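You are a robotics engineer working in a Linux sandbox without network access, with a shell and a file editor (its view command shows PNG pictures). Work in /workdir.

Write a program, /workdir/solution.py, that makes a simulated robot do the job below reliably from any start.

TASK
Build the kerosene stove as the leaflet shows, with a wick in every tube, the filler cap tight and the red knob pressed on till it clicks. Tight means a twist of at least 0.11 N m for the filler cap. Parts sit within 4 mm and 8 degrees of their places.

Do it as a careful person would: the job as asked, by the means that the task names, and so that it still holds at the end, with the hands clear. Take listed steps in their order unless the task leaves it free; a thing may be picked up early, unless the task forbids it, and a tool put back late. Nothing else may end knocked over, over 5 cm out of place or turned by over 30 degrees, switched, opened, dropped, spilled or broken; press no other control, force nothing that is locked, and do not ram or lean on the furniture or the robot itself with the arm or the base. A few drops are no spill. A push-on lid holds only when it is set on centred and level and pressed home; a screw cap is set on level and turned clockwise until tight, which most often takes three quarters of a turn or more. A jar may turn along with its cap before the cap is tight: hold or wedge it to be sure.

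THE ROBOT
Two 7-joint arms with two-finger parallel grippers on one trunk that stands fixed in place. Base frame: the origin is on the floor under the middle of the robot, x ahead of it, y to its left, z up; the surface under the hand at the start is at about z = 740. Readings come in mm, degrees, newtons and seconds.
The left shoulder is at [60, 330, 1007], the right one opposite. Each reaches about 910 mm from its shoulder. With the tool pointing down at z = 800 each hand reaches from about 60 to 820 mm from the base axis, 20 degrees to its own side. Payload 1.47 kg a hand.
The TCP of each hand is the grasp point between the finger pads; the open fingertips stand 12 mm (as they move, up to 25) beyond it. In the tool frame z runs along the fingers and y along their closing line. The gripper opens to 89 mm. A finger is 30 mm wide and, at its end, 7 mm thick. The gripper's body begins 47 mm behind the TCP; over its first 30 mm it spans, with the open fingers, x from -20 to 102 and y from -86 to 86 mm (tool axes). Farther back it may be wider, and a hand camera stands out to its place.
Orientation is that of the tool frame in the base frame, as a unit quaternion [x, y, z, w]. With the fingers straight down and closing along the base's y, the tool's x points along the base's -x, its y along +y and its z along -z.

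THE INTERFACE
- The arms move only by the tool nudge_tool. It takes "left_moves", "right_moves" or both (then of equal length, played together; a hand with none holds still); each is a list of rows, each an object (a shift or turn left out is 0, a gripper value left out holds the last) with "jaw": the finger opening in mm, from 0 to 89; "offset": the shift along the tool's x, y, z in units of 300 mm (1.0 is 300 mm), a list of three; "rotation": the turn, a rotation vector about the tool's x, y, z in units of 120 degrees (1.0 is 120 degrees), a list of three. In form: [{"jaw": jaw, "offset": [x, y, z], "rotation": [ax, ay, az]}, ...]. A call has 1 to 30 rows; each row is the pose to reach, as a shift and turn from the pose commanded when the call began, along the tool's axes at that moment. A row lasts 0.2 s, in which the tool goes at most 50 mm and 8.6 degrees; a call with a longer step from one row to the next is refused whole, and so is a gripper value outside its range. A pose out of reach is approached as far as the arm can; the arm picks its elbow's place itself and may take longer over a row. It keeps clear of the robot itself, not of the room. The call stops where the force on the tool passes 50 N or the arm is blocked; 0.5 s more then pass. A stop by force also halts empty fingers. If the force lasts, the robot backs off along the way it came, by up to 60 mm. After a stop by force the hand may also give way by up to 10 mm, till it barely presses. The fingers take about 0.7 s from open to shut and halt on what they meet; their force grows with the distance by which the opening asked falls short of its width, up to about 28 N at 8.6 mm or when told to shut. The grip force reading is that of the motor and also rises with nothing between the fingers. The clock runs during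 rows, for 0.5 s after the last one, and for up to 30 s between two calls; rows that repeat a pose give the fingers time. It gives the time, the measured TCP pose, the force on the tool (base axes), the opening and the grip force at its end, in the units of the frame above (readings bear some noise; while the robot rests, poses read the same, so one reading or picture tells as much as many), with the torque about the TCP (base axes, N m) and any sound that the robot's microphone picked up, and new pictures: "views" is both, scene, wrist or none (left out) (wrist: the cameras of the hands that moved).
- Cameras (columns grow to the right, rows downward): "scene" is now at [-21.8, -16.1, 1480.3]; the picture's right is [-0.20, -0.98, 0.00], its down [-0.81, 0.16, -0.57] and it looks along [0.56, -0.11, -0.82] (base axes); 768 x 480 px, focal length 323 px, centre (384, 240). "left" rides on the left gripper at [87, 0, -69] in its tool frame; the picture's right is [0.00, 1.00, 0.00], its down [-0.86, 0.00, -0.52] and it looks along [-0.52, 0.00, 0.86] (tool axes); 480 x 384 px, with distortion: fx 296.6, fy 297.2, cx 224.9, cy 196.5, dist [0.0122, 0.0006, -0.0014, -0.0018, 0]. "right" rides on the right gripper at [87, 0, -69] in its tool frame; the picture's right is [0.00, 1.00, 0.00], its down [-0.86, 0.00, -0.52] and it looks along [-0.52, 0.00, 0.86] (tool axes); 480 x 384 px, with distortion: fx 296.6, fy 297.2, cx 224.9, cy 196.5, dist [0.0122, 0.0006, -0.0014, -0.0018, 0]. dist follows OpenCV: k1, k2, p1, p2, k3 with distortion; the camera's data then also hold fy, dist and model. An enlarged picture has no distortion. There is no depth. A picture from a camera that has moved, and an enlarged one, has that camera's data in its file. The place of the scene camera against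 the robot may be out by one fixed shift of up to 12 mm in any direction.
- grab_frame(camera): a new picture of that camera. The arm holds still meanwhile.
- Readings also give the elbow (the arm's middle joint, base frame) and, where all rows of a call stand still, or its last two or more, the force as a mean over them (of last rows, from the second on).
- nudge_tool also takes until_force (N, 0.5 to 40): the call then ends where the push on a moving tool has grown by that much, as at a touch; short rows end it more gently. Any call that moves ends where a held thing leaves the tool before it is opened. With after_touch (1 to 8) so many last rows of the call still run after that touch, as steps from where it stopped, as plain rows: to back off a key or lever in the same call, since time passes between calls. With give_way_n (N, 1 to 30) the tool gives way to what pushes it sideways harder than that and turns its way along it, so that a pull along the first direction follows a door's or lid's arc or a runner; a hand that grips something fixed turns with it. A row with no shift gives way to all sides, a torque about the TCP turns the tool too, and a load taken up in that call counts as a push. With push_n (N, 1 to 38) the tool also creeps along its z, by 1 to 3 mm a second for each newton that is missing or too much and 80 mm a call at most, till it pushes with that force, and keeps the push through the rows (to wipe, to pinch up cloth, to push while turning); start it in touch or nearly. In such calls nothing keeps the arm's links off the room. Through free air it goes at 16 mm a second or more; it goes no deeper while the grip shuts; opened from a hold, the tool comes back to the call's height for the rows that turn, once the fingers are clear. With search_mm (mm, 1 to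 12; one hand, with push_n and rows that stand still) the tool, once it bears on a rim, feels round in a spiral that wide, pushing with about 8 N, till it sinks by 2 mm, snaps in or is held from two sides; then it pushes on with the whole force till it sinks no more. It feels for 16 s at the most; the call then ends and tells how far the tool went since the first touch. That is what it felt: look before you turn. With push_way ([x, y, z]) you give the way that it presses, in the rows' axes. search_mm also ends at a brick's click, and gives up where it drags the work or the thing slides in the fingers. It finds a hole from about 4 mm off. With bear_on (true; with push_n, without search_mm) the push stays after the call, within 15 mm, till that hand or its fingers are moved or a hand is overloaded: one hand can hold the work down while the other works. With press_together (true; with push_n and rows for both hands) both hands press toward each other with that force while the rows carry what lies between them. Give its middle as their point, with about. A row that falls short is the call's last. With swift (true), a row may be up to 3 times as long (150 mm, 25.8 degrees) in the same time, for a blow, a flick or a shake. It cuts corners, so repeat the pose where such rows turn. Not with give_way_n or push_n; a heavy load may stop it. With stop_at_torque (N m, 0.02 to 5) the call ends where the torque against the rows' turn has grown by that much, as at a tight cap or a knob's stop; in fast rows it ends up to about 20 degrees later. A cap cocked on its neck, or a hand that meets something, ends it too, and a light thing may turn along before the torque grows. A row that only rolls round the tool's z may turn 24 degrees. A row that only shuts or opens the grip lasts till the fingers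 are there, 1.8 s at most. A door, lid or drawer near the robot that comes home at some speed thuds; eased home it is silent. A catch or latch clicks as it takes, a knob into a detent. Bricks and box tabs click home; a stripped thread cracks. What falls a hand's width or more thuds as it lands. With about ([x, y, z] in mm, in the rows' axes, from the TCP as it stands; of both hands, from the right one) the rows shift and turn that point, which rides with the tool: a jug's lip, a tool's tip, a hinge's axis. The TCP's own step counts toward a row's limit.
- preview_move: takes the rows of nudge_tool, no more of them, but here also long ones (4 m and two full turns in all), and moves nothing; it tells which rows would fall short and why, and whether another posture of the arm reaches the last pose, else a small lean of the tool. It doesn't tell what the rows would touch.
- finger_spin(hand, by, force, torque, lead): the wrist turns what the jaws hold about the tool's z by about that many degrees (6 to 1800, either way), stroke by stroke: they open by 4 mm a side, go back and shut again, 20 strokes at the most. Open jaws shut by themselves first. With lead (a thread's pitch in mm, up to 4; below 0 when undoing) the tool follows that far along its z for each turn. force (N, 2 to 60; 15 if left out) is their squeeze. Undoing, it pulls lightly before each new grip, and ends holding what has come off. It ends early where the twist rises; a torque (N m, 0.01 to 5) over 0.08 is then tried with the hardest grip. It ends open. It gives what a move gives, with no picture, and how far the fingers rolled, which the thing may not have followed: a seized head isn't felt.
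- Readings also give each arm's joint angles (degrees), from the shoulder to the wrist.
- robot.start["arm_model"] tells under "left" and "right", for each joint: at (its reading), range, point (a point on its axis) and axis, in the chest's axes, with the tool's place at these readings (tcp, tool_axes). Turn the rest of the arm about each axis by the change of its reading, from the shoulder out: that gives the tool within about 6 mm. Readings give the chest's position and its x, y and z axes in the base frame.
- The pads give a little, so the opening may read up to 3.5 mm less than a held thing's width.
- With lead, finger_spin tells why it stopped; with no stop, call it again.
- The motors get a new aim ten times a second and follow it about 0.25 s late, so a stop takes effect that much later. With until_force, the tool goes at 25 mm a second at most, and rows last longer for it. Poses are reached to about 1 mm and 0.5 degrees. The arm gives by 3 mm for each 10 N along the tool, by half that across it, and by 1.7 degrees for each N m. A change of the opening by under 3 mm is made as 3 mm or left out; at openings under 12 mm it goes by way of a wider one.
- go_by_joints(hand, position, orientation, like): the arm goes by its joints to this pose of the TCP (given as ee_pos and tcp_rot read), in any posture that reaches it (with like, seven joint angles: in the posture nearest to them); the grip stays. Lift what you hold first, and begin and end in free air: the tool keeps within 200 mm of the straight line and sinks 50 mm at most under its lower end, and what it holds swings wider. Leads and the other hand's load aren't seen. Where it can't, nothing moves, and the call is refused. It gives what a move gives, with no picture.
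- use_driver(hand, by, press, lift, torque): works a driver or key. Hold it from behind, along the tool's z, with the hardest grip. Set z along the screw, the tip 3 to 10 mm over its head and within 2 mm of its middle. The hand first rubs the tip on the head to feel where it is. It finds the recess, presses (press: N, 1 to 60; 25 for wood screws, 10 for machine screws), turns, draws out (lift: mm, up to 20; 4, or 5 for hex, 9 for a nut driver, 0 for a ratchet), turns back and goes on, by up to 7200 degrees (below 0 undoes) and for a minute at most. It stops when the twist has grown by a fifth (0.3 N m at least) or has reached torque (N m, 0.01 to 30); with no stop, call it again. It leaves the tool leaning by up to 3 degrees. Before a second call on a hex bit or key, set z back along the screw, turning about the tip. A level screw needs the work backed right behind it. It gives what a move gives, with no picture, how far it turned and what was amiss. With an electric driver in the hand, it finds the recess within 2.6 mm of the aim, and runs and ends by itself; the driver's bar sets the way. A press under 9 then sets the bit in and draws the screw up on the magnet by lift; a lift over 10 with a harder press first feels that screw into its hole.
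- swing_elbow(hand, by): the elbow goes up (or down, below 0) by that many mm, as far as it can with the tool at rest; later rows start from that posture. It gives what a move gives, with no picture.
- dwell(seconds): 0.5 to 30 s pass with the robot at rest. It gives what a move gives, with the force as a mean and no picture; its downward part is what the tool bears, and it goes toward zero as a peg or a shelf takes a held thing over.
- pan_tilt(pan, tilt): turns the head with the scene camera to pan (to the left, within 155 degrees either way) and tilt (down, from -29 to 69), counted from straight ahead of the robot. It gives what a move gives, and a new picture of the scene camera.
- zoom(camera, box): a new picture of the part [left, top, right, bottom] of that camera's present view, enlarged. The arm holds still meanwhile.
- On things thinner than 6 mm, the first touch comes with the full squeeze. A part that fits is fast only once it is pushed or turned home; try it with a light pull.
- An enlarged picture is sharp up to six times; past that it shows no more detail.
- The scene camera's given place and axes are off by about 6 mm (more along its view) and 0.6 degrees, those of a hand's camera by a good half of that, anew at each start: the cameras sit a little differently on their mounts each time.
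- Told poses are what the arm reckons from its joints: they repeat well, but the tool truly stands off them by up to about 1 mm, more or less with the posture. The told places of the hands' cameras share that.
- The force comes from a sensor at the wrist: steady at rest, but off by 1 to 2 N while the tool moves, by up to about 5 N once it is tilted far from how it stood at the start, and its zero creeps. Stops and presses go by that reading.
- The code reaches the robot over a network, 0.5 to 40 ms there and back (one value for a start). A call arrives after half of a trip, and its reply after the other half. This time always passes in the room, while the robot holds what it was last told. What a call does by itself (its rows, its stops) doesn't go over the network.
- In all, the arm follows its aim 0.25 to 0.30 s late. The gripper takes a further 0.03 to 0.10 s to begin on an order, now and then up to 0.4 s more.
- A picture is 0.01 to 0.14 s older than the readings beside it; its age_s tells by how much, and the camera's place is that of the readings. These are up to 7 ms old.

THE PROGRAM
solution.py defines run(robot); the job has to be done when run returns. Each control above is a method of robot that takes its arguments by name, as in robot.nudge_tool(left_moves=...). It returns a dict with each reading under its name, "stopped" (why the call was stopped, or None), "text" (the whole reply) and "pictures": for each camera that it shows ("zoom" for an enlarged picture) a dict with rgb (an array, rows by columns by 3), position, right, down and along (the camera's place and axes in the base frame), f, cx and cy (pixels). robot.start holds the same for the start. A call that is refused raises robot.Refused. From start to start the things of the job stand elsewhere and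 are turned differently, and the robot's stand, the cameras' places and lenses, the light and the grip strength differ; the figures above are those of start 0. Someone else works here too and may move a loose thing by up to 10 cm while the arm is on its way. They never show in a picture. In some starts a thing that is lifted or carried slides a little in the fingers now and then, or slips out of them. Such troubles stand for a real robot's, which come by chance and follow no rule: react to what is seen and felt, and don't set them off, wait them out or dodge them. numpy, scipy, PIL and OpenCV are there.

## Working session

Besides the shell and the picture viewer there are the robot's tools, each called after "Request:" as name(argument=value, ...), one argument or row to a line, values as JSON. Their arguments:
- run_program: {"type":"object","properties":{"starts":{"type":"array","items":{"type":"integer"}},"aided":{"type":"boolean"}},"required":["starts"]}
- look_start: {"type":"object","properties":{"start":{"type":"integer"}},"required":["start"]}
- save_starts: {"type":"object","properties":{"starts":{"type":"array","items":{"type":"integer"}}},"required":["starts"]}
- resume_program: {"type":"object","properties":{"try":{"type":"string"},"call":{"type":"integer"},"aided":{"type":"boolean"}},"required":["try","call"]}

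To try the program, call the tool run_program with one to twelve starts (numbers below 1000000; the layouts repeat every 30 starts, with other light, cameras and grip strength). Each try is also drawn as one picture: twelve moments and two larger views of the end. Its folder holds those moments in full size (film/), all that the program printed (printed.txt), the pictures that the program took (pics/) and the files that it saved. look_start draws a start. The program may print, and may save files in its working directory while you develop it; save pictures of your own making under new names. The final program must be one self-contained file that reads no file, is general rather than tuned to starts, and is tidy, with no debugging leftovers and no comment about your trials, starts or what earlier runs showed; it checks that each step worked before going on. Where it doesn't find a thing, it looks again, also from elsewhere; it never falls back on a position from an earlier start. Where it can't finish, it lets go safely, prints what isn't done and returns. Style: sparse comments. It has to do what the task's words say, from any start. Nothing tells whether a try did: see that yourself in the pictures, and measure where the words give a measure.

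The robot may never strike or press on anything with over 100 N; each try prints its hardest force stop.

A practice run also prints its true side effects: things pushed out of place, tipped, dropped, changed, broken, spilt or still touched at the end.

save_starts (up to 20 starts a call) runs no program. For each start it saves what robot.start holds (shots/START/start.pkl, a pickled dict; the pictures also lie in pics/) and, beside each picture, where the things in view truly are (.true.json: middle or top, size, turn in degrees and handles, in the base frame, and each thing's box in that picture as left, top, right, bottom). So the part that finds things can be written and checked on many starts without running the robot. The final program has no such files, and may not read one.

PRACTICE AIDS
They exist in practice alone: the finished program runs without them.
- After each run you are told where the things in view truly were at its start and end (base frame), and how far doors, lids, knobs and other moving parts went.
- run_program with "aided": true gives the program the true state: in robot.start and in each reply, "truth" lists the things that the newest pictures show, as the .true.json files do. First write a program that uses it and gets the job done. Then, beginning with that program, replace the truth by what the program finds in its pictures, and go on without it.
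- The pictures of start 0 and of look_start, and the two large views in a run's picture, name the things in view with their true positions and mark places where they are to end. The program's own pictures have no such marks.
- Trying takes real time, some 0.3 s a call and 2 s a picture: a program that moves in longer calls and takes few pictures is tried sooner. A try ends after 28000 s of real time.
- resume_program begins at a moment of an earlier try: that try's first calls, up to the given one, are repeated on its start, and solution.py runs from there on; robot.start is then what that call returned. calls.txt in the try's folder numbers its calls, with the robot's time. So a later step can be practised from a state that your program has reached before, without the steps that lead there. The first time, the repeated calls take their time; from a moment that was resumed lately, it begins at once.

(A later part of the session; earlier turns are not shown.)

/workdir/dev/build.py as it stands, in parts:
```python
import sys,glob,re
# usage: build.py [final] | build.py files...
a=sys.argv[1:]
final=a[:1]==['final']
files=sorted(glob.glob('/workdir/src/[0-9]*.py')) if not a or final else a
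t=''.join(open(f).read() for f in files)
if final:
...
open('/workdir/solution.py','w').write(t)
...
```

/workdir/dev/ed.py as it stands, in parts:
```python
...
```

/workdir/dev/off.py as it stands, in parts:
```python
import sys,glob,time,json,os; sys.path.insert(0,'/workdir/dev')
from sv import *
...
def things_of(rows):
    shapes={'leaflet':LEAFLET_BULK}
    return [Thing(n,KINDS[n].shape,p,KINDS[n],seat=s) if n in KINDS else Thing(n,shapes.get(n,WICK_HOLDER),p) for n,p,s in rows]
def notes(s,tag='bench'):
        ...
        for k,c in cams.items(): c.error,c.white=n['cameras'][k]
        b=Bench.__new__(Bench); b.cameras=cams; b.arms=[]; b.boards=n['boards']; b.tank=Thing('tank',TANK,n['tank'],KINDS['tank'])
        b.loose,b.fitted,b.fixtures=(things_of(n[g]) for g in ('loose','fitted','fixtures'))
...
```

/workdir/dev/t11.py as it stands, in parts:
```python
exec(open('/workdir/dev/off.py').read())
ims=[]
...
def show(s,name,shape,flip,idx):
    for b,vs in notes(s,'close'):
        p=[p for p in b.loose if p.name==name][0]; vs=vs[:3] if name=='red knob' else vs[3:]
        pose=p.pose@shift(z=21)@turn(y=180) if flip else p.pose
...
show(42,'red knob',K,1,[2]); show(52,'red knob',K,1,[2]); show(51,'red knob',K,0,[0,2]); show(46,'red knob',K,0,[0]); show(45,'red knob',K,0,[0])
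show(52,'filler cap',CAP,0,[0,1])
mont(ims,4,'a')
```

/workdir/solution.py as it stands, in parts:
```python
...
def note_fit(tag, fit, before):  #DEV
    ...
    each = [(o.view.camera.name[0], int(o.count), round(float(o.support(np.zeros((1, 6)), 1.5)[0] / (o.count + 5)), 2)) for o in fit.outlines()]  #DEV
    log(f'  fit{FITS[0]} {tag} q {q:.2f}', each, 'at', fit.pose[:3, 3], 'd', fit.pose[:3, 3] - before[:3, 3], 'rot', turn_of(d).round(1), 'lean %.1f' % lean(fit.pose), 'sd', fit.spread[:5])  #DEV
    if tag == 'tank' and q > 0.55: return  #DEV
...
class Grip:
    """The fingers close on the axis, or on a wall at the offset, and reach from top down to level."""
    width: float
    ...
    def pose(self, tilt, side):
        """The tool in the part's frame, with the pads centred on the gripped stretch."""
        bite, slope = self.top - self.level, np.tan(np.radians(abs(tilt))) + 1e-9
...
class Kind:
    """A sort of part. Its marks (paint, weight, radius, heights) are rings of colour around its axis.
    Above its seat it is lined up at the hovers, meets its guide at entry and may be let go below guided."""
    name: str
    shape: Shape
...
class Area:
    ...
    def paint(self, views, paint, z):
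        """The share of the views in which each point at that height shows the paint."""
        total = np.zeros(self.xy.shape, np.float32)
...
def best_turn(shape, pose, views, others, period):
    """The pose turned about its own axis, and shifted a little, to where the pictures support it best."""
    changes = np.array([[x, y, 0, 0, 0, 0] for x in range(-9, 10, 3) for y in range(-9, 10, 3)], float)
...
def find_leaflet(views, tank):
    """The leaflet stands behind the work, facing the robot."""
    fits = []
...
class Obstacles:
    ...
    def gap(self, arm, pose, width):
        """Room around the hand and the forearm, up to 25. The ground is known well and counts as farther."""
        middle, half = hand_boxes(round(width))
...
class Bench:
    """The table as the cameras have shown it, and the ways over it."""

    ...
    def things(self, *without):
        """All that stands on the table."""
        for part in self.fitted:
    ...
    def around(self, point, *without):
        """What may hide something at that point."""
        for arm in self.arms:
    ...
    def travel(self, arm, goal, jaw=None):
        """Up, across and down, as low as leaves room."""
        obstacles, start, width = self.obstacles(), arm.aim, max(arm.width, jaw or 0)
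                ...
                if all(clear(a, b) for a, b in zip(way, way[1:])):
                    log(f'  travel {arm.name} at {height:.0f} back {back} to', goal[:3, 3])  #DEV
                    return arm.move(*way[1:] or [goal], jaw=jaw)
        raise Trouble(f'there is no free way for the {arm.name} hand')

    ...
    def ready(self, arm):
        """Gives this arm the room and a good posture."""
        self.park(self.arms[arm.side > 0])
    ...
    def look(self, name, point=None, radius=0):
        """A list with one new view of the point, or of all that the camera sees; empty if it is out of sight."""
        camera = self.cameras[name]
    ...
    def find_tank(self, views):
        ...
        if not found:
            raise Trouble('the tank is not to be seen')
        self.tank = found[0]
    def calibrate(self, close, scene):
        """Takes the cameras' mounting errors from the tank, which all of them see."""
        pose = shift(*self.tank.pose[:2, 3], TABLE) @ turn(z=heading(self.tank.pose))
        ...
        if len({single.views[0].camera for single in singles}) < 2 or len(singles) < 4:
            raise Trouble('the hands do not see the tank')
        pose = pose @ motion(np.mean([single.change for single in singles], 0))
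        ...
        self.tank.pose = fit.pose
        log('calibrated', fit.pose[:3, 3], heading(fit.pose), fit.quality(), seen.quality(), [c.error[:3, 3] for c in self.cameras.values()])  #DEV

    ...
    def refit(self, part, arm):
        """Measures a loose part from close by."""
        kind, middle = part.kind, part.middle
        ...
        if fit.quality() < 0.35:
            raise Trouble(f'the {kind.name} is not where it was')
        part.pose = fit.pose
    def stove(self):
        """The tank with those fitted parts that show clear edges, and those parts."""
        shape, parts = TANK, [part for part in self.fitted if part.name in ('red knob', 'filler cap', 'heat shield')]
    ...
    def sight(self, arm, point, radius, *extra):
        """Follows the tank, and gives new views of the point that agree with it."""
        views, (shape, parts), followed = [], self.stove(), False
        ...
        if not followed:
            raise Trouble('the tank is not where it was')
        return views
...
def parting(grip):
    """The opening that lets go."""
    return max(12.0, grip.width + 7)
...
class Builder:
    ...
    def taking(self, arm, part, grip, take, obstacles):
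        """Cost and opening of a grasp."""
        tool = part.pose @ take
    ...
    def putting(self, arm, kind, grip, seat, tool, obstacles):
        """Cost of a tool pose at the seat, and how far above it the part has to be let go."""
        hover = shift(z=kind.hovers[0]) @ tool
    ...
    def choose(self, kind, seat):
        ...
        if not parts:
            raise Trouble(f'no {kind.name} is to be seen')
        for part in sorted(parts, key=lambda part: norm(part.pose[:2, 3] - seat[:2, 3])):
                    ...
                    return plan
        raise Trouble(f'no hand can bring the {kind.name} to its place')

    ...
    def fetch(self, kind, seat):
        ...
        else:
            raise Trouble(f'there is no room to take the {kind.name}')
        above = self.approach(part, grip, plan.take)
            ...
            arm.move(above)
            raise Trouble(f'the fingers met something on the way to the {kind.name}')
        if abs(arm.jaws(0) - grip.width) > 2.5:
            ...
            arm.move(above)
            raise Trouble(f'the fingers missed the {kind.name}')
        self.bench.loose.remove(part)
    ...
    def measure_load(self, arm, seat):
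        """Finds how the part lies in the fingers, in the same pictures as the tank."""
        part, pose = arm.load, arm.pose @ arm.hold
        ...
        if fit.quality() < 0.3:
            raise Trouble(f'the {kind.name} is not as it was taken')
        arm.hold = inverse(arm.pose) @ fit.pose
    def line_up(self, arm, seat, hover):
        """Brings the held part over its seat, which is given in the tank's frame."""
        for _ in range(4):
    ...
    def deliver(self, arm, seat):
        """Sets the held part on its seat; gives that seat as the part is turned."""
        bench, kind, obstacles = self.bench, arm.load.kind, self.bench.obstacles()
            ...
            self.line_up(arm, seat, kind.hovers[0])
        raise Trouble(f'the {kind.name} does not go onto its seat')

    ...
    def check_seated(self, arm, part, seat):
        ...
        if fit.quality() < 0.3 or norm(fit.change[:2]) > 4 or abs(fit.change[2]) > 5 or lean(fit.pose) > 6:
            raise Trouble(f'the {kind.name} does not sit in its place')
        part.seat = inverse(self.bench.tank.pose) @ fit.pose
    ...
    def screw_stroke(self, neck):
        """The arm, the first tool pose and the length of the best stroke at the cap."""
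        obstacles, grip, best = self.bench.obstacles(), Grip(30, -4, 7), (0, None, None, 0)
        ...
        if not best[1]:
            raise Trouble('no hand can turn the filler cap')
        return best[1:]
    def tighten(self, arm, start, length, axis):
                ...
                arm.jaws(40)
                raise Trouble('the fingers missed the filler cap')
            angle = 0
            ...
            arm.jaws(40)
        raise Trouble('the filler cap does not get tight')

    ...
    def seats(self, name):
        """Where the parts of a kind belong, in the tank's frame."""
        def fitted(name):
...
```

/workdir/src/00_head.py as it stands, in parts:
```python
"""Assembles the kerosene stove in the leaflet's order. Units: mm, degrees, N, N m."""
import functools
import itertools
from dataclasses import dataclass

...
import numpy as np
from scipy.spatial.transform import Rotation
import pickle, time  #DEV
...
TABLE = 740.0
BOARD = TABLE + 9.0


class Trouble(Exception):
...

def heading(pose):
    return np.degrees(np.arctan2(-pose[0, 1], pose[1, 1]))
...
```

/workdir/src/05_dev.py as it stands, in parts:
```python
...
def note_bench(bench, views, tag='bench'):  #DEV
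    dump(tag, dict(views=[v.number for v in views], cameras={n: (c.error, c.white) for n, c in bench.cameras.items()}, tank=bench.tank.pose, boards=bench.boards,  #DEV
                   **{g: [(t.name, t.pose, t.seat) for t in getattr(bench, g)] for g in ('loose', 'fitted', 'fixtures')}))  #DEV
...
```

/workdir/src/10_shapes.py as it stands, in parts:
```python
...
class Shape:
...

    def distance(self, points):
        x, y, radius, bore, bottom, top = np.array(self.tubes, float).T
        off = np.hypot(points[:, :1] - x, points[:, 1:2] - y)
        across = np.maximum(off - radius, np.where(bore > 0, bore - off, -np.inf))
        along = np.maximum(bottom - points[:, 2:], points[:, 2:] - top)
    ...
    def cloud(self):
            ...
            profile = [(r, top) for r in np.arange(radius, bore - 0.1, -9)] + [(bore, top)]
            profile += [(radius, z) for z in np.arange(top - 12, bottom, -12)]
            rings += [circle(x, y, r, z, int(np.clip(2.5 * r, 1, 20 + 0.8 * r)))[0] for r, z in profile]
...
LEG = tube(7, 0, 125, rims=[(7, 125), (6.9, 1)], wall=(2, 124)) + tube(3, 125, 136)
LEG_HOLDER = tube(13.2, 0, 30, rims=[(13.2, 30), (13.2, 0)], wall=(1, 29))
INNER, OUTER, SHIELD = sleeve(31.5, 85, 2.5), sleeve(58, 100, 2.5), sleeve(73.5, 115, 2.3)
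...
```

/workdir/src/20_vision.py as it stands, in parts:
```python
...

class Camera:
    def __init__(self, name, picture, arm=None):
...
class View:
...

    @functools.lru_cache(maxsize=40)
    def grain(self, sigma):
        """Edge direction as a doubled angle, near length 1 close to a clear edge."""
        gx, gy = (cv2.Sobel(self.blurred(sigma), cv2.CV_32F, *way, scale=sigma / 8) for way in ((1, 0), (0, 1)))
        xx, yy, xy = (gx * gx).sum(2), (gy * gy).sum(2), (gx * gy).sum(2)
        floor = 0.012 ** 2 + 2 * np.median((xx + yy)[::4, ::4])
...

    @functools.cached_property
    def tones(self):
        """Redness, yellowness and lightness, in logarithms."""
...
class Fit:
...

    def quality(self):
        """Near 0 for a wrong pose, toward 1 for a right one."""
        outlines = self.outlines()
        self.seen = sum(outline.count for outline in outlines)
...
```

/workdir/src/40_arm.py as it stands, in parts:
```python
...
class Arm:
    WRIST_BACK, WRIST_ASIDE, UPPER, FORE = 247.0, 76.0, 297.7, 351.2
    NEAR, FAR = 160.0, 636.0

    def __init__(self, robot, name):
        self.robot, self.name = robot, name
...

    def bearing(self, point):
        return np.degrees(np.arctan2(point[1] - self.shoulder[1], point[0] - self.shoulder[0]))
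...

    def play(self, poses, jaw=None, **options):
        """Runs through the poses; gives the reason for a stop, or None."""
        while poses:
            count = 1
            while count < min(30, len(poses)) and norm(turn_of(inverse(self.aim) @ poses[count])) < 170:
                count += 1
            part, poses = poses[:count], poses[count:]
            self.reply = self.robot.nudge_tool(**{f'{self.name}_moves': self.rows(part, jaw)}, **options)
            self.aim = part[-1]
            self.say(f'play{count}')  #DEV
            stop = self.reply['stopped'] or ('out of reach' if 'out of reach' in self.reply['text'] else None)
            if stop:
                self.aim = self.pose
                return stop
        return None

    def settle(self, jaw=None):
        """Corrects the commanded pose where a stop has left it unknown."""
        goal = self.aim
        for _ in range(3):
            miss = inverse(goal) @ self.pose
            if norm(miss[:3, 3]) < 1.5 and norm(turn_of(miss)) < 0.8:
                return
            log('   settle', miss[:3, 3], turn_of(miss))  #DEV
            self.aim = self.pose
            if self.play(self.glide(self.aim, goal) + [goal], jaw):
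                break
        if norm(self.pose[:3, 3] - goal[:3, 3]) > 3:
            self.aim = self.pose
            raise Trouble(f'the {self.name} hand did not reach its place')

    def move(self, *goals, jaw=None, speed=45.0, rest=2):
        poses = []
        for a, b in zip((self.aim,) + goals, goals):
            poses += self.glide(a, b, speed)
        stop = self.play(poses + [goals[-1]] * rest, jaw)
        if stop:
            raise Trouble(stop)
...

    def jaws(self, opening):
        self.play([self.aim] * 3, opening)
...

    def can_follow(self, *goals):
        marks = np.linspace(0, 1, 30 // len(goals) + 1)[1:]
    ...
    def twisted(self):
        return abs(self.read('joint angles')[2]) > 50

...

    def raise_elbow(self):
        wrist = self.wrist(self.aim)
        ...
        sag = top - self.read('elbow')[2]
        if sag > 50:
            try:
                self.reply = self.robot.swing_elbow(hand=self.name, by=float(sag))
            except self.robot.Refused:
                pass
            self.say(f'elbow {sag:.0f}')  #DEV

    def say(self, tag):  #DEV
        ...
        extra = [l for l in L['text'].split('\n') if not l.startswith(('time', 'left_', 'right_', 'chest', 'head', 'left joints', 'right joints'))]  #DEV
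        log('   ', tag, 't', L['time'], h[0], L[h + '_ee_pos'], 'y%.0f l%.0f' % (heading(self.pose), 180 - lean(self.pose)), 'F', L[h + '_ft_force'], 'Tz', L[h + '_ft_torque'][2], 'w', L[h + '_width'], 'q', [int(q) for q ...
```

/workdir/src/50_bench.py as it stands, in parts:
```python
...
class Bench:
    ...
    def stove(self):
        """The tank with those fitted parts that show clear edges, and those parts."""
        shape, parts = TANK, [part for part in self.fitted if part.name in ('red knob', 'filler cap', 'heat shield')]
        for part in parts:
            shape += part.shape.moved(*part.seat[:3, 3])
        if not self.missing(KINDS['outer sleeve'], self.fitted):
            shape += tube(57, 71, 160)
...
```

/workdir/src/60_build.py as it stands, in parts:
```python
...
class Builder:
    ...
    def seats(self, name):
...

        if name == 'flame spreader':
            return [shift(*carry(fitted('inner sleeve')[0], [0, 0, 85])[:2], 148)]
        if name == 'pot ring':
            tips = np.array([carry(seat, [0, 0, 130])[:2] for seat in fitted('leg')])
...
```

```bash
cd /workdir; cp -r src /workdir/dev/src_v1; cat > /tmp/e.py <<'E'
import sys; sys.path.insert(0,'/workdir/dev')
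from ed import *
sub('00_head.py',"from scipy.spatial.transform","from scipy.spatial import cKDTree\nfrom scipy.spatial.transform")
sub('00_head.py',"from dataclasses import dataclass","from dataclasses import dataclass, replace")
sub('00_head.py',"BOARD = TABLE + 9.0\n","BOARD = TABLE + 9.0\nUP = np.array([0.0, 0.0, 1.0])\n")
sub('10_shapes.py',"""    def distance(self, points):
        x, y""","""    def distance(self, points):
        if not self.tubes:
            return np.full(len(points), np.inf)
        x, y""")
sub('10_shapes.py',"""    @functools.cached_property
    def cloud(self):""","""    def lowest(self, pose):
        ends = carry(pose, [[(x, y, bottom), (x, y, top)] for x, y, _, _, bottom, top in self.tubes])
        return (ends[..., 2].min(1) - np.array(self.tubes)[:, 2] * norm(pose[2, :2])).min()

    @functools.cached_property
    def cloud(self):""")
sub('10_shapes.py',"profile += [(radius, z) for z in np.arange(top - 12, bottom, -12)]","profile += [(radius, z) for z in np.arange(top - 12, bottom, -12)] + [(radius, bottom)] * (bottom == 0)")
between('10_shapes.py',"KNOB = ","WICK = ","""KNOB = (tube(13, 0, 14, rims=[(13, 0)], wall=(1, 13))
        + tube(13.7, 14, 20, rims=[(13.7, 20)], wall=(14.5, 19.5)) + tube(12.5, 20, 21, rims=[(12.5, 21)]))
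KNOB_HOLE = tube(13, 0, 21, rims=[(4, 0)])
CAP = tube(15, 0, 15.5, rims=[(14.9, 15.5), (14.9, 0)], wall=(1, 14))
CAP_HOLE = tube(15, 0, 15.5, rims=[(12, 0)])
""")
sub('10_shapes.py',"LEG_HOLDER =","LEG_PIN = tube(7, 0, 125) + tube(3, 125, 136, rims=[(2.5, 136)], wall=(126, 135))\nLEG_HOLDER =")
between('20_vision.py',"    @functools.lru_cache(maxsize=40)\n    def grain","    @functools.cached_property\n    def tones",'''    @functools.lru_cache(maxsize=40)
    def grain(self, sigma):
        return grain_of(self.blurred(sigma), sigma)

''')
sub('20_vision.py',"class Camera:",'''def grain_of(image, sigma):
    """Edge direction as a doubled angle, near length 1 close to a clear edge."""
    gx, gy = (cv2.Sobel(image, cv2.CV_32F, *way, scale=sigma / 8) for way in ((1, 0), (0, 1)))
    xx, yy, xy = (gx * gx).sum(2), (gy * gy).sum(2), (gx * gy).sum(2)
    floor = 0.012 ** 2 + 2 * np.median((xx + yy)[::4, ::4])
    return np.dstack([xx - yy, 2 * xy]) / (xx + yy + floor)[..., None]


class Camera:''')
E
python3 /tmp/e.py
cat > src/30_things.py <<'E'

# ---------------------------------------------------------------- the parts

# Paints: ranges of redness, yellowness and lightness.
GREEN = (-3, -0.18), (-1, 1), (-3, 1)
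RED = (0.55, 4), (-1, 0.5), (-1.2, 2)
BRASS = (0.02, 0.5), (0.48, 4), (-1.1, 2)
BROWN = (0.34, 0.8), (0.1, 1.2), (-2.2, -0.3)
WOOD = (0.16, 0.42), (0.12, 0.5), (-0.9, 1)
PALE = (-0.05, 0.19), (-0.15, 0.15), (-0.7, 1)
GREY = (-0.08, 0.18), (-0.2, 0.17), (-1.4, -0.25)
DARK = (-0.14, 0.4), (-0.5, 0.5), (-4, -0.42)
NEUTRAL = (-0.1, 0.19), (-0.2, 0.17), (-1.6, 1)
BARE = (-0.08, 0.08), (-0.12, 0.12), (-0.8, 0.4)


@dataclass(frozen=True)
class Grip:
    """The fingers close on the axis, or on a wall at the offset, and reach from top down to level."""
    width: float
    level: float
    top: float
    offset: float = 0.0
    cost: float = 0.0
    tilts = 0, 12, -12, 22, -22, 31, -31, 39, -39, 46, -46

    def pose(self, tilt, side=1):
        """The tool in the part's frame, with the pads centred on the gripped stretch."""
        bite, slope = self.top - self.level, np.tan(np.radians(abs(tilt))) + 1e-9
        across = max(min(31 * np.cos(np.radians(tilt)), bite / slope) - bite * slope, 0) / 2
        way = 1 if tilt >= 0 else -1
        return (shift(way * across, side * self.offset, self.level) @ tool_down(0, tilt)
                @ shift(way * 15.5, 0, -fingertip(self.width)))


@dataclass(frozen=True)
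class FlankGrip:
    """For a lying part: the leading corner of the pads stands at level and only so far beyond the axis."""
    width: float
    level: float
    beyond: float
    cost: float = 20.0
    offset = 0.0
    tilts = 31, -31, 39, -39, 46, -46, 53, -53, 60, -60, 75, -75, 90, -90

    def pose(self, tilt, side=1):
        way = np.sign(tilt)
        return (shift(-way * self.beyond, 0, self.level) @ tool_down(0, tilt)
                @ shift(-way * 15.5, 0, -fingertip(self.width)))


@dataclass(eq=False)
class Kind:
    """A sort of part. Its marks (paint, weight, radius, heights) are rings of colour around its axis.
    Above its seat it is lined up at the hovers, meets its guide at entry and may be let go below guided.
    The telltale shows at one end only; a reversible part has two like ends."""
    name: str
    shape: Shape
    paint: tuple
    marks: tuple
    grips: tuple = ()
    hovers: tuple = ()
    entry: float = 0.0
    guided: float = 0.0
    count: int = 1
    holder: Shape = None
    telltale: Shape = None
    reversible: bool = False
    tipping: float = 0.0
    period: int = 0

    @functools.cached_property
    def radius(self):
        return max(np.hypot(x, y) + r for x, y, r, *_ in self.shape.tubes)

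    @functools.cached_property
    def height(self):
        return max(row[5] for row in self.shape.tubes)

    @property
    def span(self):
        return max(self.radius, self.height / 2)

    @property
    def flip(self):
        return shift(z=self.height) @ turn(y=180)

    @property
    def may_lie(self):
        return self.reversible or self.telltale is not None

    @property
    def tumbles(self):
        """So small that it may be found any way up."""
        return self.span < 20

    def rest(self, slant=0, angle=0):
        """The pose on a floor at the origin, with the axis slanted toward that angle."""
        pose = turn(z=angle) @ turn(y=slant) @ shift(z=-self.height / 2)
        return shift(z=-self.shape.lowest(pose)) @ pose


STOVE = Kind('tank', TANK, GREEN, ((GREEN, 1, 88, (50,)), (GREEN, -0.5, 45, (66,)), (GREEN, -0.3, 130, (45,))),
             period=360)
KINDS = {kind.name: kind for kind in (
    Kind('heat shield', SHIELD, GREEN, ((GREEN, 1, 70, (40, 70, 100)), (GREEN, -0.5, 95, (70,))),
         (Grip(3.7, 101, 115, 72.3),), (138, 45), 8, 4, reversible=True, tipping=4),
    Kind('pot ring', RING, DARK, ((DARK, 1, 85, (7,)), (DARK, -0.6, 42, (7,)), (DARK, -0.4, 122, (7,))),
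         (Grip(5.1, 4.5, 15, 64),), (28,), 13, 4, tipping=1, period=120),
    Kind('outer sleeve', OUTER, DARK, ((DARK, 1, 54, (25, 55, 85)), (DARK, -0.8, 80, (30, 80))),
         (Grip(4.5, 82, 100, 56.7),), (130, 72), 8, 4, reversible=True, tipping=5),
    Kind('inner sleeve', INNER, DARK, ((DARK, 1, 26, (20, 45, 75)), (DARK, -0.8, 50, (20, 70))),
         (Grip(63, 60, 85), Grip(7, 68, 85, 29, 25), FlankGrip(63, 72, 10)), (70,), 8, 4, reversible=True, tipping=9),
    Kind('flame spreader', SPREADER, GREY, ((GREY, 1, 24, (14,)), (GREY, -0.8, 47, (12,))),
         (Grip(17.7, 13, 25),), (23,), 8, 4, tipping=5),
    Kind('leg', LEG, NEUTRAL, ((BROWN, 0.5, 9, (15, 28)), (GREY, 0.5, 0, (65, 90, 115))),
         (Grip(14, 103, 125), FlankGrip(14, 85, 4.5), FlankGrip(14, 112, 4.5, 28)), (45,), 30, 16,
         count=3, holder=LEG_HOLDER, telltale=LEG_PIN),
    Kind('wick', WICK, NEUTRAL, ((BROWN, 0.6, 9, (10, 18)), (PALE, 0.4, 0, (40, 52))),
         (Grip(10, 36, 53), FlankGrip(10, 45, 2.5), FlankGrip(10, 35, 2.5, 25)), (45,), 30, 21,
         count=10, holder=WICK_HOLDER, reversible=True),
    Kind('red knob', KNOB, RED, ((RED, 1, 6, (12,)), (RED, -0.5, 24, (12,))),
         (Grip(27, 6, 21), Grip(27, 11, 21, cost=10), FlankGrip(27, 18, 10.5), FlankGrip(27, 25, 10.5, 25)),
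         (26,), 11, 4, telltale=KNOB_HOLE, tipping=14),
    Kind('filler cap', CAP, BRASS, ((BRASS, 1, 8, (9,)), (BRASS, -0.8, 26, (9,))),
         (Grip(30, 4, 15.5), Grip(30, 8, 15.5, cost=15), FlankGrip(30, 15, 12), FlankGrip(30, 22.5, 12.5, 25)),
         (15,), 0, 3, telltale=CAP_HOLE, tipping=14))}


@dataclass(eq=False)
class Thing:
    shape: Shape
    pose: np.ndarray

    @property
    def cloud(self):
        return carry(self.pose, self.shape.cloud)

    def hides(self, points, eye):
        back = inverse(self.pose)
        return self.shape.hides(carry(back, points), carry(back, eye))

    def distance(self, points):
        return self.shape.distance(carry(inverse(self.pose), points))


class Part(Thing):
    """A stray part does not stand as it was laid out. A fitted one has a seat in the tank's frame."""

    def __init__(self, kind, pose, in_holder=False, stray=False):
        super().__init__(kind.shape, pose)
        self.kind, self.in_holder, self.stray, self.seat = kind, in_holder, stray, None

    @property
    def axes(self):
        return self.pose @ shift(z=self.kind.height / 2)

    @property
    def middle(self):
        return self.axes[:3, 3]

    @property
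    def tipping(self):
        """How far its lean is in doubt."""
        return 0.5 if self.in_holder else max(self.kind.tipping, 9 * self.stray)

    def clashes(self, things):
        cloud = self.cloud
        return any(np.mean(thing.distance(cloud) < -1) > 0.15 or
                   (thing.shape is self.shape and norm(thing.middle - self.middle) < self.kind.radius + 3)
                   for thing in things if norm(thing.pose[:2, 3] - self.middle[:2]) < 200)

    def flat(self):
        """The nearest pose in which it rests flat on the table or a board."""
        hinge, slant = np.cross(UP, self.pose[:3, 2]), lean(self.pose)
        hinge *= (90 * round(slant / 90) - slant) / (norm(hinge) + 1e-9)
        pose = shift(*self.middle) @ turn(*hinge) @ shift(*-self.middle) @ self.pose
        lowest = self.shape.lowest(pose)
        return shift(z=min(TABLE - lowest, BOARD - lowest, key=abs)) @ pose


# ---------------------------------------------------------------- finding things

class Area:
    """A rectangle of the table as a grid, and the views that show it."""

    def __init__(self, views, low, high, step=2.0):
        self.views, self.step = views, step
        self.xy = np.stack(np.meshgrid(*(np.arange(a, b, step) for a, b in zip(low, high)), indexing='ij'), -1)

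    def flatten(self, view, image, z):
        """A view's map as it lies on the level plane at that height."""
        corner = np.array([[0, self.step, self.xy[0, 0, 0]], [self.step, 0, self.xy[0, 0, 1]], [0, 0, z], [0, 0, 1]])
        lens = np.array([[view.f, 0, view.centre[0]], [0, view.f, view.centre[1]], [0, 0, 1]])
        return cv2.warpPerspective(image, lens @ inverse(view.pose)[:3] @ corner, self.xy.shape[1::-1],
                                   flags=cv2.INTER_LINEAR | cv2.WARP_INVERSE_MAP)

    def paint(self, paint, z):
        """The share of the views in which each point at that height shows the paint."""
        total = np.zeros(self.xy.shape, np.float32)
        for view in self.views:
            total += self.flatten(view, view.painted(paint), z)
        return total[..., 0] / (total[..., 1] + 75)

    def grains(self, heights):
        """The edges on which the views agree at each height."""
        totals = np.zeros((len(heights),) + self.xy.shape[:2] + (3,), np.float32)
        for view in self.views:
            weight = np.float32(min(view.scale(np.r_[self.xy.mean((0, 1)), TABLE]), 1.5) ** 2 / 255)
            for total, z in zip(totals, heights):
                free = weight * cv2.erode(self.flatten(view, view.free, z), None)[..., None]
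                total[..., :2] += free * grain_of(self.flatten(view, view.blurred(0.8), z), 1.0)
                total[..., 2:] += free
        return totals[..., :2] / (totals[..., 2:] + 0.5)

    def gather(self, image, points, values=1.0):
        """At each place, the mean of a map at these offsets from it, times the values."""
        reach = int(np.abs(points).max() / self.step) + 4
        cells = np.arange(-reach, reach + 1) * self.step
        along_x, along_y = (np.maximum(1 - np.abs(cells - points[:, i, None]) / self.step, 0) for i in (0, 1))
        return cv2.filter2D(image, -1, np.float32((along_x.T * values) @ along_y / len(points)))

    def likeness(self, marks):
        score = 0
        for paint, weight, radius, heights in marks:
            found = sum(self.paint(paint, TABLE + 5 + z) for z in heights) / len(heights)
            found = cv2.GaussianBlur(found, (0, 0), (1 + 0.03 * radius) / self.step)
            score = score + weight * self.gather(found, circle(0, 0, radius, 0, 12 + 2 * radius)[0])
        return score

    def outlined(self, grain, points, tangents):
        """At each place, how well the edges follow an outline."""
        tx, ty = tangents[:, 0], tangents[:, 1]
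        return self.gather(grain[..., 0], points, tx * tx - ty * ty) - self.gather(grain[..., 1], points, 2 * tx * ty)

    def peaks(self, score, apart):
        score = score.copy()
        while score.max() > 0.1:
            cell = np.unravel_index(score.argmax(), score.shape)
            yield float(score[cell]), cell
            score[norm(self.xy - self.xy[cell]) < apart] = 0


def standing_guesses(kind, area, others):
    """Likely parts by their colours, as they stand on the table or in holders."""
    score = area.likeness(kind.marks)
    for other in others:
        if not kind.tumbles or other.kind.period == 360:
            score[norm(area.xy - other.middle[:2]) < other.kind.radius + 0.6 * kind.radius] = 0
    floor = BOARD if kind.holder else TABLE + 5 * (kind.tipping > 0)
    for likeness, cell in area.peaks(score, 8 + kind.radius):
        yield likeness, Part(kind, shift(*area.xy[cell], floor), in_holder=kind.holder is not None)


def stray_guesses(kind, area, floors):
    """Likely parts by their outline from above, standing or lying on any of the floors."""
    radius, half = kind.radius, kind.height / 2
    rim, level = max(row[2:] for row in kind.shape.rims)
    ways = {level: [(kind.rest(), *circle(0, 0, rim, 0, 48))]}
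    if kind.may_lie:
        sides = [segment((-half, y, 0), (half, y, 0), 30) for y in (-radius, radius)]
        ends = [segment((x, -radius, 0), (x, radius, 0), int(30 * radius / half)) for x in (-half, half)]
        beyond = [(points + (half + 12) * np.sign(points[:, :1]) * [1, 0, 0], tangents[:, [1, 0, 2]])
                  for points, tangents in (segment((-15, y, 0), (15, y, 0), 8) for y in (-radius, radius))]
        lines = [np.vstack(rows) for rows in zip(*sides, *ends, *beyond)]
        ways[radius] = [(kind.rest(90, angle), *(carry(turn(z=angle), rows) for rows in lines))
                        for angle in np.arange(0, 180, min(15, 220 / half))]
    best, poses = np.zeros(area.xy.shape[:2], np.float32), []
    which = np.zeros(best.shape, int)
    for level, rests in ways.items():
        for floor, grain in zip(floors, area.grains(floors + level)):
            grain = cv2.GaussianBlur(grain, (0, 0), (0.5 + 0.06 * radius) / area.step)
            tint = area.paint(kind.paint, floor + level)
            for rest, points, tangents in rests:
                score = area.outlined(grain, points, tangents) * (0.3 + area.gather(tint, 0.6 * points))
                which[score > best], best = len(poses), np.maximum(best, score)
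                poses.append(shift(z=floor) @ rest)
    return [(likeness, Part(kind, shift(*area.xy[cell]) @ poses[which[cell]], stray=True))
            for likeness, cell in itertools.islice(area.peaks(best, 5 + 0.6 * kind.span), 40)]


def best_turn(shape, pose, views, others, period):
    """The pose turned about its own axis, and shifted a little, to where the pictures support it best."""
    changes = np.array([[x, y, 0, 0, 0, 0] for x in range(-9, 10, 3) for y in range(-9, 10, 3)], float)
    options = []
    for angle in range(0, period, 4):
        fit = Fit(shape, pose @ turn(z=angle), pose, [0] * 6, views, others)
        support = sum((o.support(changes, 3.5 * o.scale) for o in fit.outlines(6.0)), np.zeros(len(changes)))
        fit.change = changes[support.argmax()]
        options.append((support.max(), fit.pose))
    return max(options, key=lambda option: option[0])[1]


def nearest_views(views, point, count, others=()):
    def worth(view):
        hidden = view.robot_hides(point[None])[0] or any(other.hides(point[None], view.eye)[0] for other in others)
        return view.scale(point) * view.covers(view.project(point), 0) * (1 - 0.7 * hidden)

    return [view for view in sorted(views, key=worth, reverse=True)[:count] if worth(view) > 0]


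def telltale_support(kind, fit):
    """Above 0 where the telltale shows, below 0 where it should and does not."""
    if kind.telltale is None:
        return 0.0
    sign = Fit(kind.telltale, fit.pose, fit.axes, [0] * 6, fit.views, fit.others)
    sign.slips = fit.slips
    return sign.quality(2.5) - 0.3 * sign.seen / (sign.seen + 10)


def recognise(part, views, others):
    """Moves a guessed part to its best fit in the views and gives the quality of that."""
    kind, poses = part.kind, [part.pose]
    others = [other for other in others if norm(other.pose[:2, 3] - part.middle[:2]) < 260]
    views = nearest_views(views, part.middle, 5, others)
    if kind.period:
        poses = [best_turn(kind.shape, part.pose, views[:2], others, kind.period)]
    elif kind.tumbles:
        centred = [shift(*part.middle) @ turn(z=angle) @ turn(y=slant) @ shift(z=-kind.height / 2)
                   for slant, angle in [(0, 0), (180, 0)] + [(90, angle) for angle in range(0, 360, 30)]]
        poses += centred
    elif kind.telltale and not part.in_holder:
        poses.append(part.pose @ kind.flip)
    stray, tipping = 2.5 + 0.05 * kind.radius, part.tipping
    doubt = [stray, stray, (4 + 0.05 * kind.span * part.stray) if tipping > 0.5 else 1, tipping, tipping, 2 * bool(kind.period)]
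    shape = kind.shape + kind.holder if part.in_holder else kind.shape
    fits = [Fit(shape, pose, pose @ shift(z=kind.height / 2), doubt, views, others).search().refine() for pose in poses]
    worths = [fit.quality() + 0.5 * telltale_support(kind, fit) for fit in fits]
    fit = fits[np.argmax(worths)]
    if len(fits) > 1: log('   ways', sorted([(round(w, 2), round(f.quality(), 2), round(lean(f.pose))) for w, f in zip(worths, fits)])[::-1][:5])  #DEV
    part.pose = fit.pose @ kind.flip if kind.reversible and lean(fit.pose) > 90 else fit.pose
    if part.in_holder:
        bare = Fit(kind.shape, fit.pose, fit.axes, [0] * 6, views, others + [Thing(kind.holder, fit.pose)])
        bare.slips = fit.slips
        return min(fit.quality(), bare.quality() + 0.1)
    return fit.quality()


def detect(count, guesses, views, others):
    """The best fitting of the guessed parts that take up no room of the others."""
    tried, found = [], []
    for likeness, part in itertools.islice((guess for guess in guesses if not guess[1].clashes(others)), count + 14):
        if len(found) == count and min(worth for worth, _, other in tried if other in found) > likeness + 0.7:
            break
        quality = recognise(part, views, others)
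        tried.append((quality + likeness, quality, part))
        found = []
        for worth, quality, part in sorted(tried, key=lambda row: -row[0]):
            if len(found) < count and (quality > 0.42 or quality > 0.3 and worth > 0.8) and not part.clashes(others + found):
                found.append(part)
    if tried: log(part.kind.name, [(round(w - q, 2), round(q, 2)) for w, q, _ in tried])  #DEV
    return found


def find_leaflet(views, tank):
    """The leaflet stands behind the work, facing the robot."""
    fits = []
    for x, y in itertools.product(range(140, 400, 80), range(-360, 460, 80)):
        pose = shift(tank[0] + x, tank[1] + y, TABLE)
        fits.append(Fit(LEAFLET, pose, pose, [30, 30, 0, 0, 0, 6], views[:1]).search(7, 300))
    fits = sorted(fits, key=Fit.quality)[-3:]
    fits = [Fit(LEAFLET, fit.pose, fit.pose, [6, 6, 1, 0, 0.5, 1.5], views).search(5) for fit in fits]
    best = max(fits, key=Fit.quality)
    log('leaflet', best.pose[:2, 3], round(heading(best.pose)), round(best.quality(), 2))  #DEV
    return [Thing(LEAFLET_BULK, best.pose)] if best.quality() > 0.25 else []

E
cat > /tmp/e.py <<'E'
import sys; sys.path.insert(0,'/workdir/dev')
from ed import *
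sub('20_vision.py','''    def quality(self):
        """Near 0 for a wrong pose, toward 1 for a right one."""
        outlines = self.outlines()''','''    def quality(self, spacing=4.0):
        """Near 0 for a wrong pose, toward 1 for a right one."""
        outlines = self.outlines(spacing)''')
sub('05_dev.py',"[(t.name, t.pose, t.seat) for t in getattr(bench, g)]","[(t.kind.name, t.pose, t.seat) if isinstance(t, Part) else ('leaflet' if t.shape is LEAFLET_BULK else 'holder', t.pose, None) for t in getattr(bench, g)]")
t=open('/workdir/dev/off.py').read()
t=t.replace("    return [Thing(n,KINDS[n].shape,p,KINDS[n],seat=s) if n in KINDS else Thing(n,shapes.get(n,WICK_HOLDER),p) for n,p,s in rows]",
"""    out=[Part(KINDS[n],p) if n in KINDS else Thing(shapes.get(n,WICK_HOLDER),p) for n,p,s in rows]
    for t,r in zip(out,rows): t.seat=r[2]; t.name=r[0]
    return out""").replace("Thing('tank',TANK,n['tank'],KINDS['tank'])","Part(STOVE,n['tank'])")
open('/workdir/dev/off.py','w').write(t)
E
python3 /tmp/e.py
cat > dev/t12.py <<'E'
exec(open('/workdir/dev/off.py').read())
_log=log
def log(*a):
    if V: print(*a)
V=os.environ.get('V')
for s in map(int,sys.argv[1:]):
    b,vs=next(notes(s)); t0=time.time()
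    x,y=b.tank.pose[:2,3]; area=Area(vs,(x-330,y-680),(x+420,y+680)); found=[b.tank]; out=[]
    for kind in KINDS.values():
        new=detect(kind.count,standing_guesses(kind,area,found),vs,found); found+=new
        old=[p for p in b.loose if p.kind is kind]
        e=max([min([norm(p.middle-o.middle) for o in old] or [-1]) for p in new] or [-1])
        out.append(f"{kind.name[:4]} {len(new)}/{kind.count} d{e:.0f}"+(f" l{lean(new[0].pose):.0f}" if kind.tumbles and new else ''))
    print(s,' | '.join(out),round(time.time()-t0))
E
python3 dev/t12.py $(seq 42 53)
```

```text
42 heat 1/1 d0 | pot  1/1 d0 | oute 1/1 d0 | inne 1/1 d0 | flam 1/1 d0 | leg 3/3 d0 | wick 10/10 d0 | red  1/1 d1 l178 | fill 1/1 d0 l178 16
43 heat 1/1 d0 | pot  1/1 d0 | oute 1/1 d0 | inne 1/1 d0 | flam 1/1 d0 | leg 3/3 d0 | wick 10/10 d0 | red  1/1 d2 l1 | fill 1/1 d0 l179 16
44 heat 1/1 d0 | pot  1/1 d0 | oute 1/1 d0 | inne 1/1 d0 | flam 1/1 d0 | leg 3/3 d0 | wick 10/10 d0 | red  1/1 d2 l1 | fill 1/1 d0 l1 18
45 heat 1/1 d0 | pot  1/1 d0 | oute 1/1 d0 | inne 1/1 d0 | flam 1/1 d0 | leg 3/3 d0 | wick 10/10 d0 | red  1/1 d1 l1 | fill 1/1 d0 l179 17
46 heat 1/1 d0 | pot  1/1 d0 | oute 1/1 d0 | inne 1/1 d0 | flam 1/1 d0 | leg 3/3 d0 | wick 10/10 d1 | red  1/1 d1 l1 | fill 1/1 d0 l178 12
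47 heat 1/1 d0 | pot  1/1 d0 | oute 1/1 d0 | inne 1/1 d0 | flam 1/1 d0 | leg 3/3 d0 | wick 10/10 d0 | red  1/1 d2 l1 | fill 1/1 d0 l179 14
48 heat 1/1 d0 | pot  1/1 d0 | oute 1/1 d-1 | inne 1/1 d0 | flam 1/1 d0 | leg 3/3 d0 | wick 10/10 d0 | red  1/1 d1 l1 | fill 1/1 d0 l178 18
49 heat 1/1 d1 | pot  1/1 d0 | oute 1/1 d0 | inne 1/1 d0 | flam 1/1 d0 | leg 3/3 d0 | wick 10/10 d0 | red  1/1 d2 l1 | fill 1/1 d0 l2 15
50 heat 1/1 d0 | pot  1/1 d0 | oute 1/1 d0 | inne 1/1 d0 | flam 1/1 d0 | leg 3/3 d0 | wick 10/10 d0 | red  1/1 d2 l0 | fill 1/1 d0 l178 19
51 heat 1/1 d0 | pot  1/1 d0 | oute 1/1 d0 | inne 1/1 d0 | flam 1/1 d0 | leg 3/3 d0 | wick 10/10 d0 | red  1/1 d2 l26 | fill 1/1 d0 l5 17
52 heat 1/1 d0 | pot  1/1 d0 | oute 1/1 d0 | inne 1/1 d0 | flam 1/1 d0 | leg 3/3 d0 | wick 10/10 d42 | red  1/1 d1 l179 | fill 1/1 d0 l155 17
53 heat 1/1 d0 | pot  1/1 d0 | oute 1/1 d0 | inne 1/1 d0 | flam 1/1 d0 | leg 3/3 d0 | wick 10/10 d0 | red  1/1 d1 l1 | fill 1/1 d0 l179 17
```

```bash
cd /workdir; cat > /tmp/e.py <<'E'
import sys; sys.path.insert(0,'/workdir/dev')
from ed import *
sub('40_arm.py',"""    NEAR, FAR = 160.0, 636.0
""","""    NEAR, FAR = 160.0, 636.0
    HOME_JOINTS = [-9, -36, 0, 118, 0, 97, 81]
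""")
between('40_arm.py',"    def bearing(self","    def bearing(self"[:8]+"winding",'''    @property
    def empty(self):
        return self.width < 1.5

    def bearing(self, point):
        return np.degrees(np.arctan2(point[1] - self.shoulder[1], point[0] - self.shoulder[0]))

''')
between('40_arm.py',"    def play(self","    def move(self",'''    def play(self, poses, jaw=None, **options):
        """Runs through the poses; gives the reason for a stop, or None."""
        while poses:
            count = 1
            while count < min(30, len(poses)) and norm(turn_of(inverse(self.aim) @ poses[count])) < 170:
                count += 1
            part, poses = poses[:count], poses[count:]
            self.reply = self.robot.nudge_tool(**{f'{self.name}_moves': self.rows(part, jaw)}, **options)
            self.aim = part[-1]
            self.say(f'play{count}')  #DEV
            stop = self.reply['stopped'] or ('out of reach' if 'out of reach' in self.reply['text'] else None)
            if stop or 'push_n' in options:
                self.aim = self.pose
            if self.load and self.empty:
                part, self.load = self.load, None
                part.pose = self.pose @ self.hold
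                raise Trouble(f'the {part.kind.name} slipped out of the fingers')
            if stop:
                return stop
        return None

    def settle(self):
        """Corrects the commanded pose where a stop has left it unknown."""
        goal = self.aim
        for _ in range(3):
            miss = inverse(goal) @ self.pose
            if norm(miss[:3, 3]) < 1.5 and norm(turn_of(miss)) < 0.8:
                return
            log('   settle', miss[:3, 3], turn_of(miss))  #DEV
            self.aim = self.pose
            if self.feel(goal):
                break
        if norm(self.pose[:3, 3] - goal[:3, 3]) > 3:
            self.aim = self.pose
            raise Trouble(f'the {self.name} hand did not reach its place')

''')
between('40_arm.py',"    def jaws(self","    def can_follow",'''    def grope(self):
        """Feels round for the way down; ends pressing lightly."""
        self.play([self.aim] * 3, push_n=8, search_mm=4, push_way=(-self.aim[2, :3]).tolist())

    def jaws(self, opening):
        self.play([self.aim] * 3, opening)
        return self.width

''')
between('40_arm.py',"    @property\n    def twisted","    def raise_elbow",'''    @property
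    def twisted(self):
        return abs(self.read('joint angles')[2]) > 55

    def untwist(self):
        """Goes home by the joints, into a posture with the elbow up."""
        self.reply = self.robot.go_by_joints(
            hand=self.name, position=self.home[:3, 3].tolist(), like=self.HOME_JOINTS,
            orientation=Rotation.from_matrix(self.home[:3, :3]).as_quat().tolist())
        self.aim = self.pose
        self.say('untwist')  #DEV

''')
sub('40_arm.py',"""        if sag > 50:
            try:
                self.reply = self.robot.swing_elbow(hand=self.name, by=float(sag))
            except self.robot.Refused:
                pass
""","""        if sag > 20:
            with contextlib.suppress(self.robot.Refused):
                self.reply = self.robot.swing_elbow(hand=self.name, by=float(sag))
""")
sub('00_head.py',"import functools\n","import contextlib\nimport functools\n")
sub('00_head.py',"def heading(pose):",'''def slant(tool):
    """Angle by which a tool points away from straight down."""
    return 180 - lean(tool)


def heading(pose):''')
sub('30_things.py',"""        hinge, slant = np.cross(UP, self.pose[:3, 2]), lean(self.pose)
        hinge *= (90 * round(slant / 90) - slant) / (norm(hinge) + 1e-9)""","""        hinge, angle = np.cross(UP, self.pose[:3, 2]), lean(self.pose)
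        hinge *= (90 * round(angle / 90) - angle) / (norm(hinge) + 1e-9)""")
sub('30_things.py','''    def rest(self, slant=0, angle=0):
        """The pose on a floor at the origin, with the axis slanted toward that angle."""
        pose = turn(z=angle) @ turn(y=slant) @''','''    def rest(self, tip=0, angle=0):
        """The pose on a floor at the origin, tipped over toward that angle."""
        pose = turn(z=angle) @ turn(y=tip) @''')
sub('30_things.py',"""        centred = [shift(*part.middle) @ turn(z=angle) @ turn(y=slant) @ shift(z=-kind.height / 2)
                   for slant, angle in [(0, 0), (180, 0)] + [(90, angle) for angle in range(0, 360, 30)]]
        poses += centred
""","""        poses += [shift(*part.middle) @ turn(z=angle) @ turn(y=tip) @ shift(z=-kind.height / 2)
                  for tip, angle in [(0, 0), (180, 0)] + [(90, angle) for angle in range(0, 360, 30)]]
""")
sub('30_things.py',"if not kind.tumbles or other.kind.period == 360:","if not kind.tumbles or other.kind is STOVE:")
E
python3 /tmp/e.py
cat > src/50_bench.py <<'E'

# ---------------------------------------------------------------- the workplace

MIDDLE = np.array([520.0, 0.0, TABLE])


class Obstacles:
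    def __init__(self, things, boards):
        self.points = np.vstack([np.zeros((0, 3))] + [thing.cloud for thing in things])
        self.boards = boards

    def gap(self, arm, pose, width):
        """Room around the hand and the forearm, up to 25. The ground is known well and counts as farther."""
        middle, half = hand_boxes(round(width))
        ground = (carry(pose, middle)[:, 2] - half @ np.abs(pose[2, :3])).min() - TABLE
        if ground < BOARD - TABLE + 8:
            ground = min(ground, hand_distance(pose, width, self.boards))
        points = self.points[np.abs(self.points[:, :2] - pose[:2, 3]).max(1) < 550]
        gap = min(3 * (ground - 1), hand_distance(pose, width, points))
        wrist = arm.wrist(pose)
        forearm = arm.shoulder + np.outer([1, 0.87, 0.74], wrist)
        points = points[points[:, 2] > forearm[:, 2].min() - LINK_RADIUS - 25]
        return min(gap, norm(points[:, None] - forearm).min(initial=100) - LINK_RADIUS)

    def carrying_gap(self, arm, pose, width):
        gap = self.gap(arm, pose, width)
        if arm.load:
            kind, held = arm.load.kind, pose @ arm.hold
            local = carry(inverse(held), self.points)
            near = (norm(local[:, :2]) < kind.radius + 25) & (np.abs(local[:, 2] - kind.height / 2) < kind.height / 2 + 25)
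            gap = min(gap, kind.shape.distance(local[near]).min(initial=25), kind.shape.lowest(held) - BOARD)
        return gap


class Bench:
    """The table as the cameras have shown it, and the ways over it."""

    def __init__(self, robot):
        self.robot = robot
        self.arms = [Arm(robot, 'left'), Arm(robot, 'right')]
        self.cameras = {name: Camera(name, robot.start['pictures'][name], arm)
                        for name, arm in zip(('left', 'right', 'scene'), self.arms + [None])}
        self.tank = None
        self.fixtures, self.loose, self.fitted = [], [], []
        self.boards, self.ground = np.zeros((0, 3)), np.zeros((0, 4))
        self.detours = itertools.cycle([(0, 300, 0), (130, 250, 40), (-60, 400, -35)])

    def parts(self):
        for part in self.fitted:
            part.pose = self.tank.pose @ part.seat
        return [self.tank] * (self.tank is not None) + self.fitted + self.loose

    def things(self, *without):
        """All that stands on the table."""
        return [thing for thing in self.parts() + self.fixtures if thing not in without]

    def obstacles(self, *without):
        return Obstacles(self.things(*without), self.boards)

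    def around(self, point, *without):
        """What may hide something at that point."""
        for arm in self.arms:
            if arm.load:
                arm.load.pose = arm.pose @ arm.hold
        things = self.things() + [arm.load for arm in self.arms if arm.load]
        return [thing for thing in things if thing not in without and norm(thing.pose[:2, 3] - point[:2]) < 260]

    def missing(self, kind):
        known = self.loose + self.fitted + [arm.load for arm in self.arms if arm.load]
        return kind.count - sum(part.kind is kind for part in known)

    def clearings(self, part):
        """Some free and flat spots to set a part down on, the handiest first."""
        spots = self.ground[self.ground[:, 3] > part.kind.span + 15]
        room = cKDTree(self.obstacles(part).points[:, :2]).query(spots[:, :2])[0]
        worth = np.minimum(room, 120) + np.minimum(spots[:, 3], 60) - 0.25 * norm(spots[:, :2] - (430, 0))
        chosen = []
        for i in np.argsort(-worth):
            if room[i] > part.kind.span + 20 and all(norm(spots[i, :3] - spot) > 100 for spot in chosen):
                chosen.append(spots[i, :3])
        return chosen[:4]

    # -- ways

    def travel(self, arm, goal, jaw=None):
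        """Up, across and down, as low as leaves room."""
        obstacles, start, width = self.obstacles(), arm.aim, max(arm.width, jaw or 0)
        ends = [(pose[:3, 3], obstacles.carrying_gap(arm, pose, width) - 1) for pose in (start, goal)]

        def clear(a, b):
            steps = int(norm(a[:3, 3] - b[:3, 3]) / 20 + norm(turn_of(inverse(a) @ b)) / 10) + 2
            return all(obstacles.carrying_gap(arm, pose, width)
                       > min([18] + [gap + 0.1 * norm(pose[:2, 3] - end[:2]) for end, gap in ends])
                       for pose in arm.between(a, b, np.linspace(0, 1, steps)))

        def raised(pose, height, back):
            pull = polar(-back, arm.bearing(pose[:3, 3]))
            return arm.within_reach(shift(*pull, height - pose[2, 3]) @ pose)

        for back in (0, 80):
            for height in np.arange(max(start[2, 3], goal[2, 3]), 1250, 20):
                way = [start] + [raised(pose, height, b) for pose, b in
                                 ((start, 0), (start, back), (goal, back), (goal, 0))] + [goal]
                way = [b for a, b in zip([2 * start] + way, way) if not np.allclose(a, b, atol=0.001)]
                if all(clear(a, b) for a, b in zip(way, way[1:])):
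                    log(f'  travel {arm.name} at {height:.0f} back {back} to', goal[:3, 3])  #DEV
                    arm.move(*way[1:] or [goal], jaw=jaw)
                    return arm.raise_elbow()
        raise Trouble(f'there is no free way for the {arm.name} hand')

    def park(self, arm):
        if not np.allclose(arm.aim, arm.home, rtol=0.01, atol=0.05):
            self.travel(arm, arm.home)
        if np.abs(arm.read('joint angles') - arm.HOME_JOINTS).max() > 30:
            arm.untwist()

    def ready(self, arm):
        """Gives this arm the room and a good posture."""
        self.park(self.arms[arm.side > 0])
        if arm.twisted:
            self.park(arm)

    def hover_to_see(self, arm, point, distance, winding):
        """Brings the hand's camera over a point, with the wrist rolled about so far; tells whether it could."""
        options = []
        for wind, tilt, aside, more in itertools.product(range(25, 340, 10), range(-10, 50, 10), (10, 18, 26, 34), (0, 60)):
            axes = tool_down(arm.bearing(point) + wind * arm.side, tilt)
            eye = point - (distance + more) * (axes @ turn(y=-aside))[:3, 2]
            pose = shift(*eye - carry(axes, self.cameras[arm.name].mount[:3, 3])) @ axes
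            if pose[2, 3] > 1040 and arm.slack(pose) > 10:
                options.append((abs(wind - winding) + 0.7 * abs(tilt) + 0.5 * abs(aside - 26) + 0.2 * more, pose))
        obstacles = self.obstacles()
        for _, pose in sorted(options, key=lambda option: option[0]):
            if obstacles.carrying_gap(arm, pose, arm.width) > 20:
                self.ready(arm)
                with contextlib.suppress(Trouble):
                    self.travel(arm, pose)
                    return True
                break
        return False

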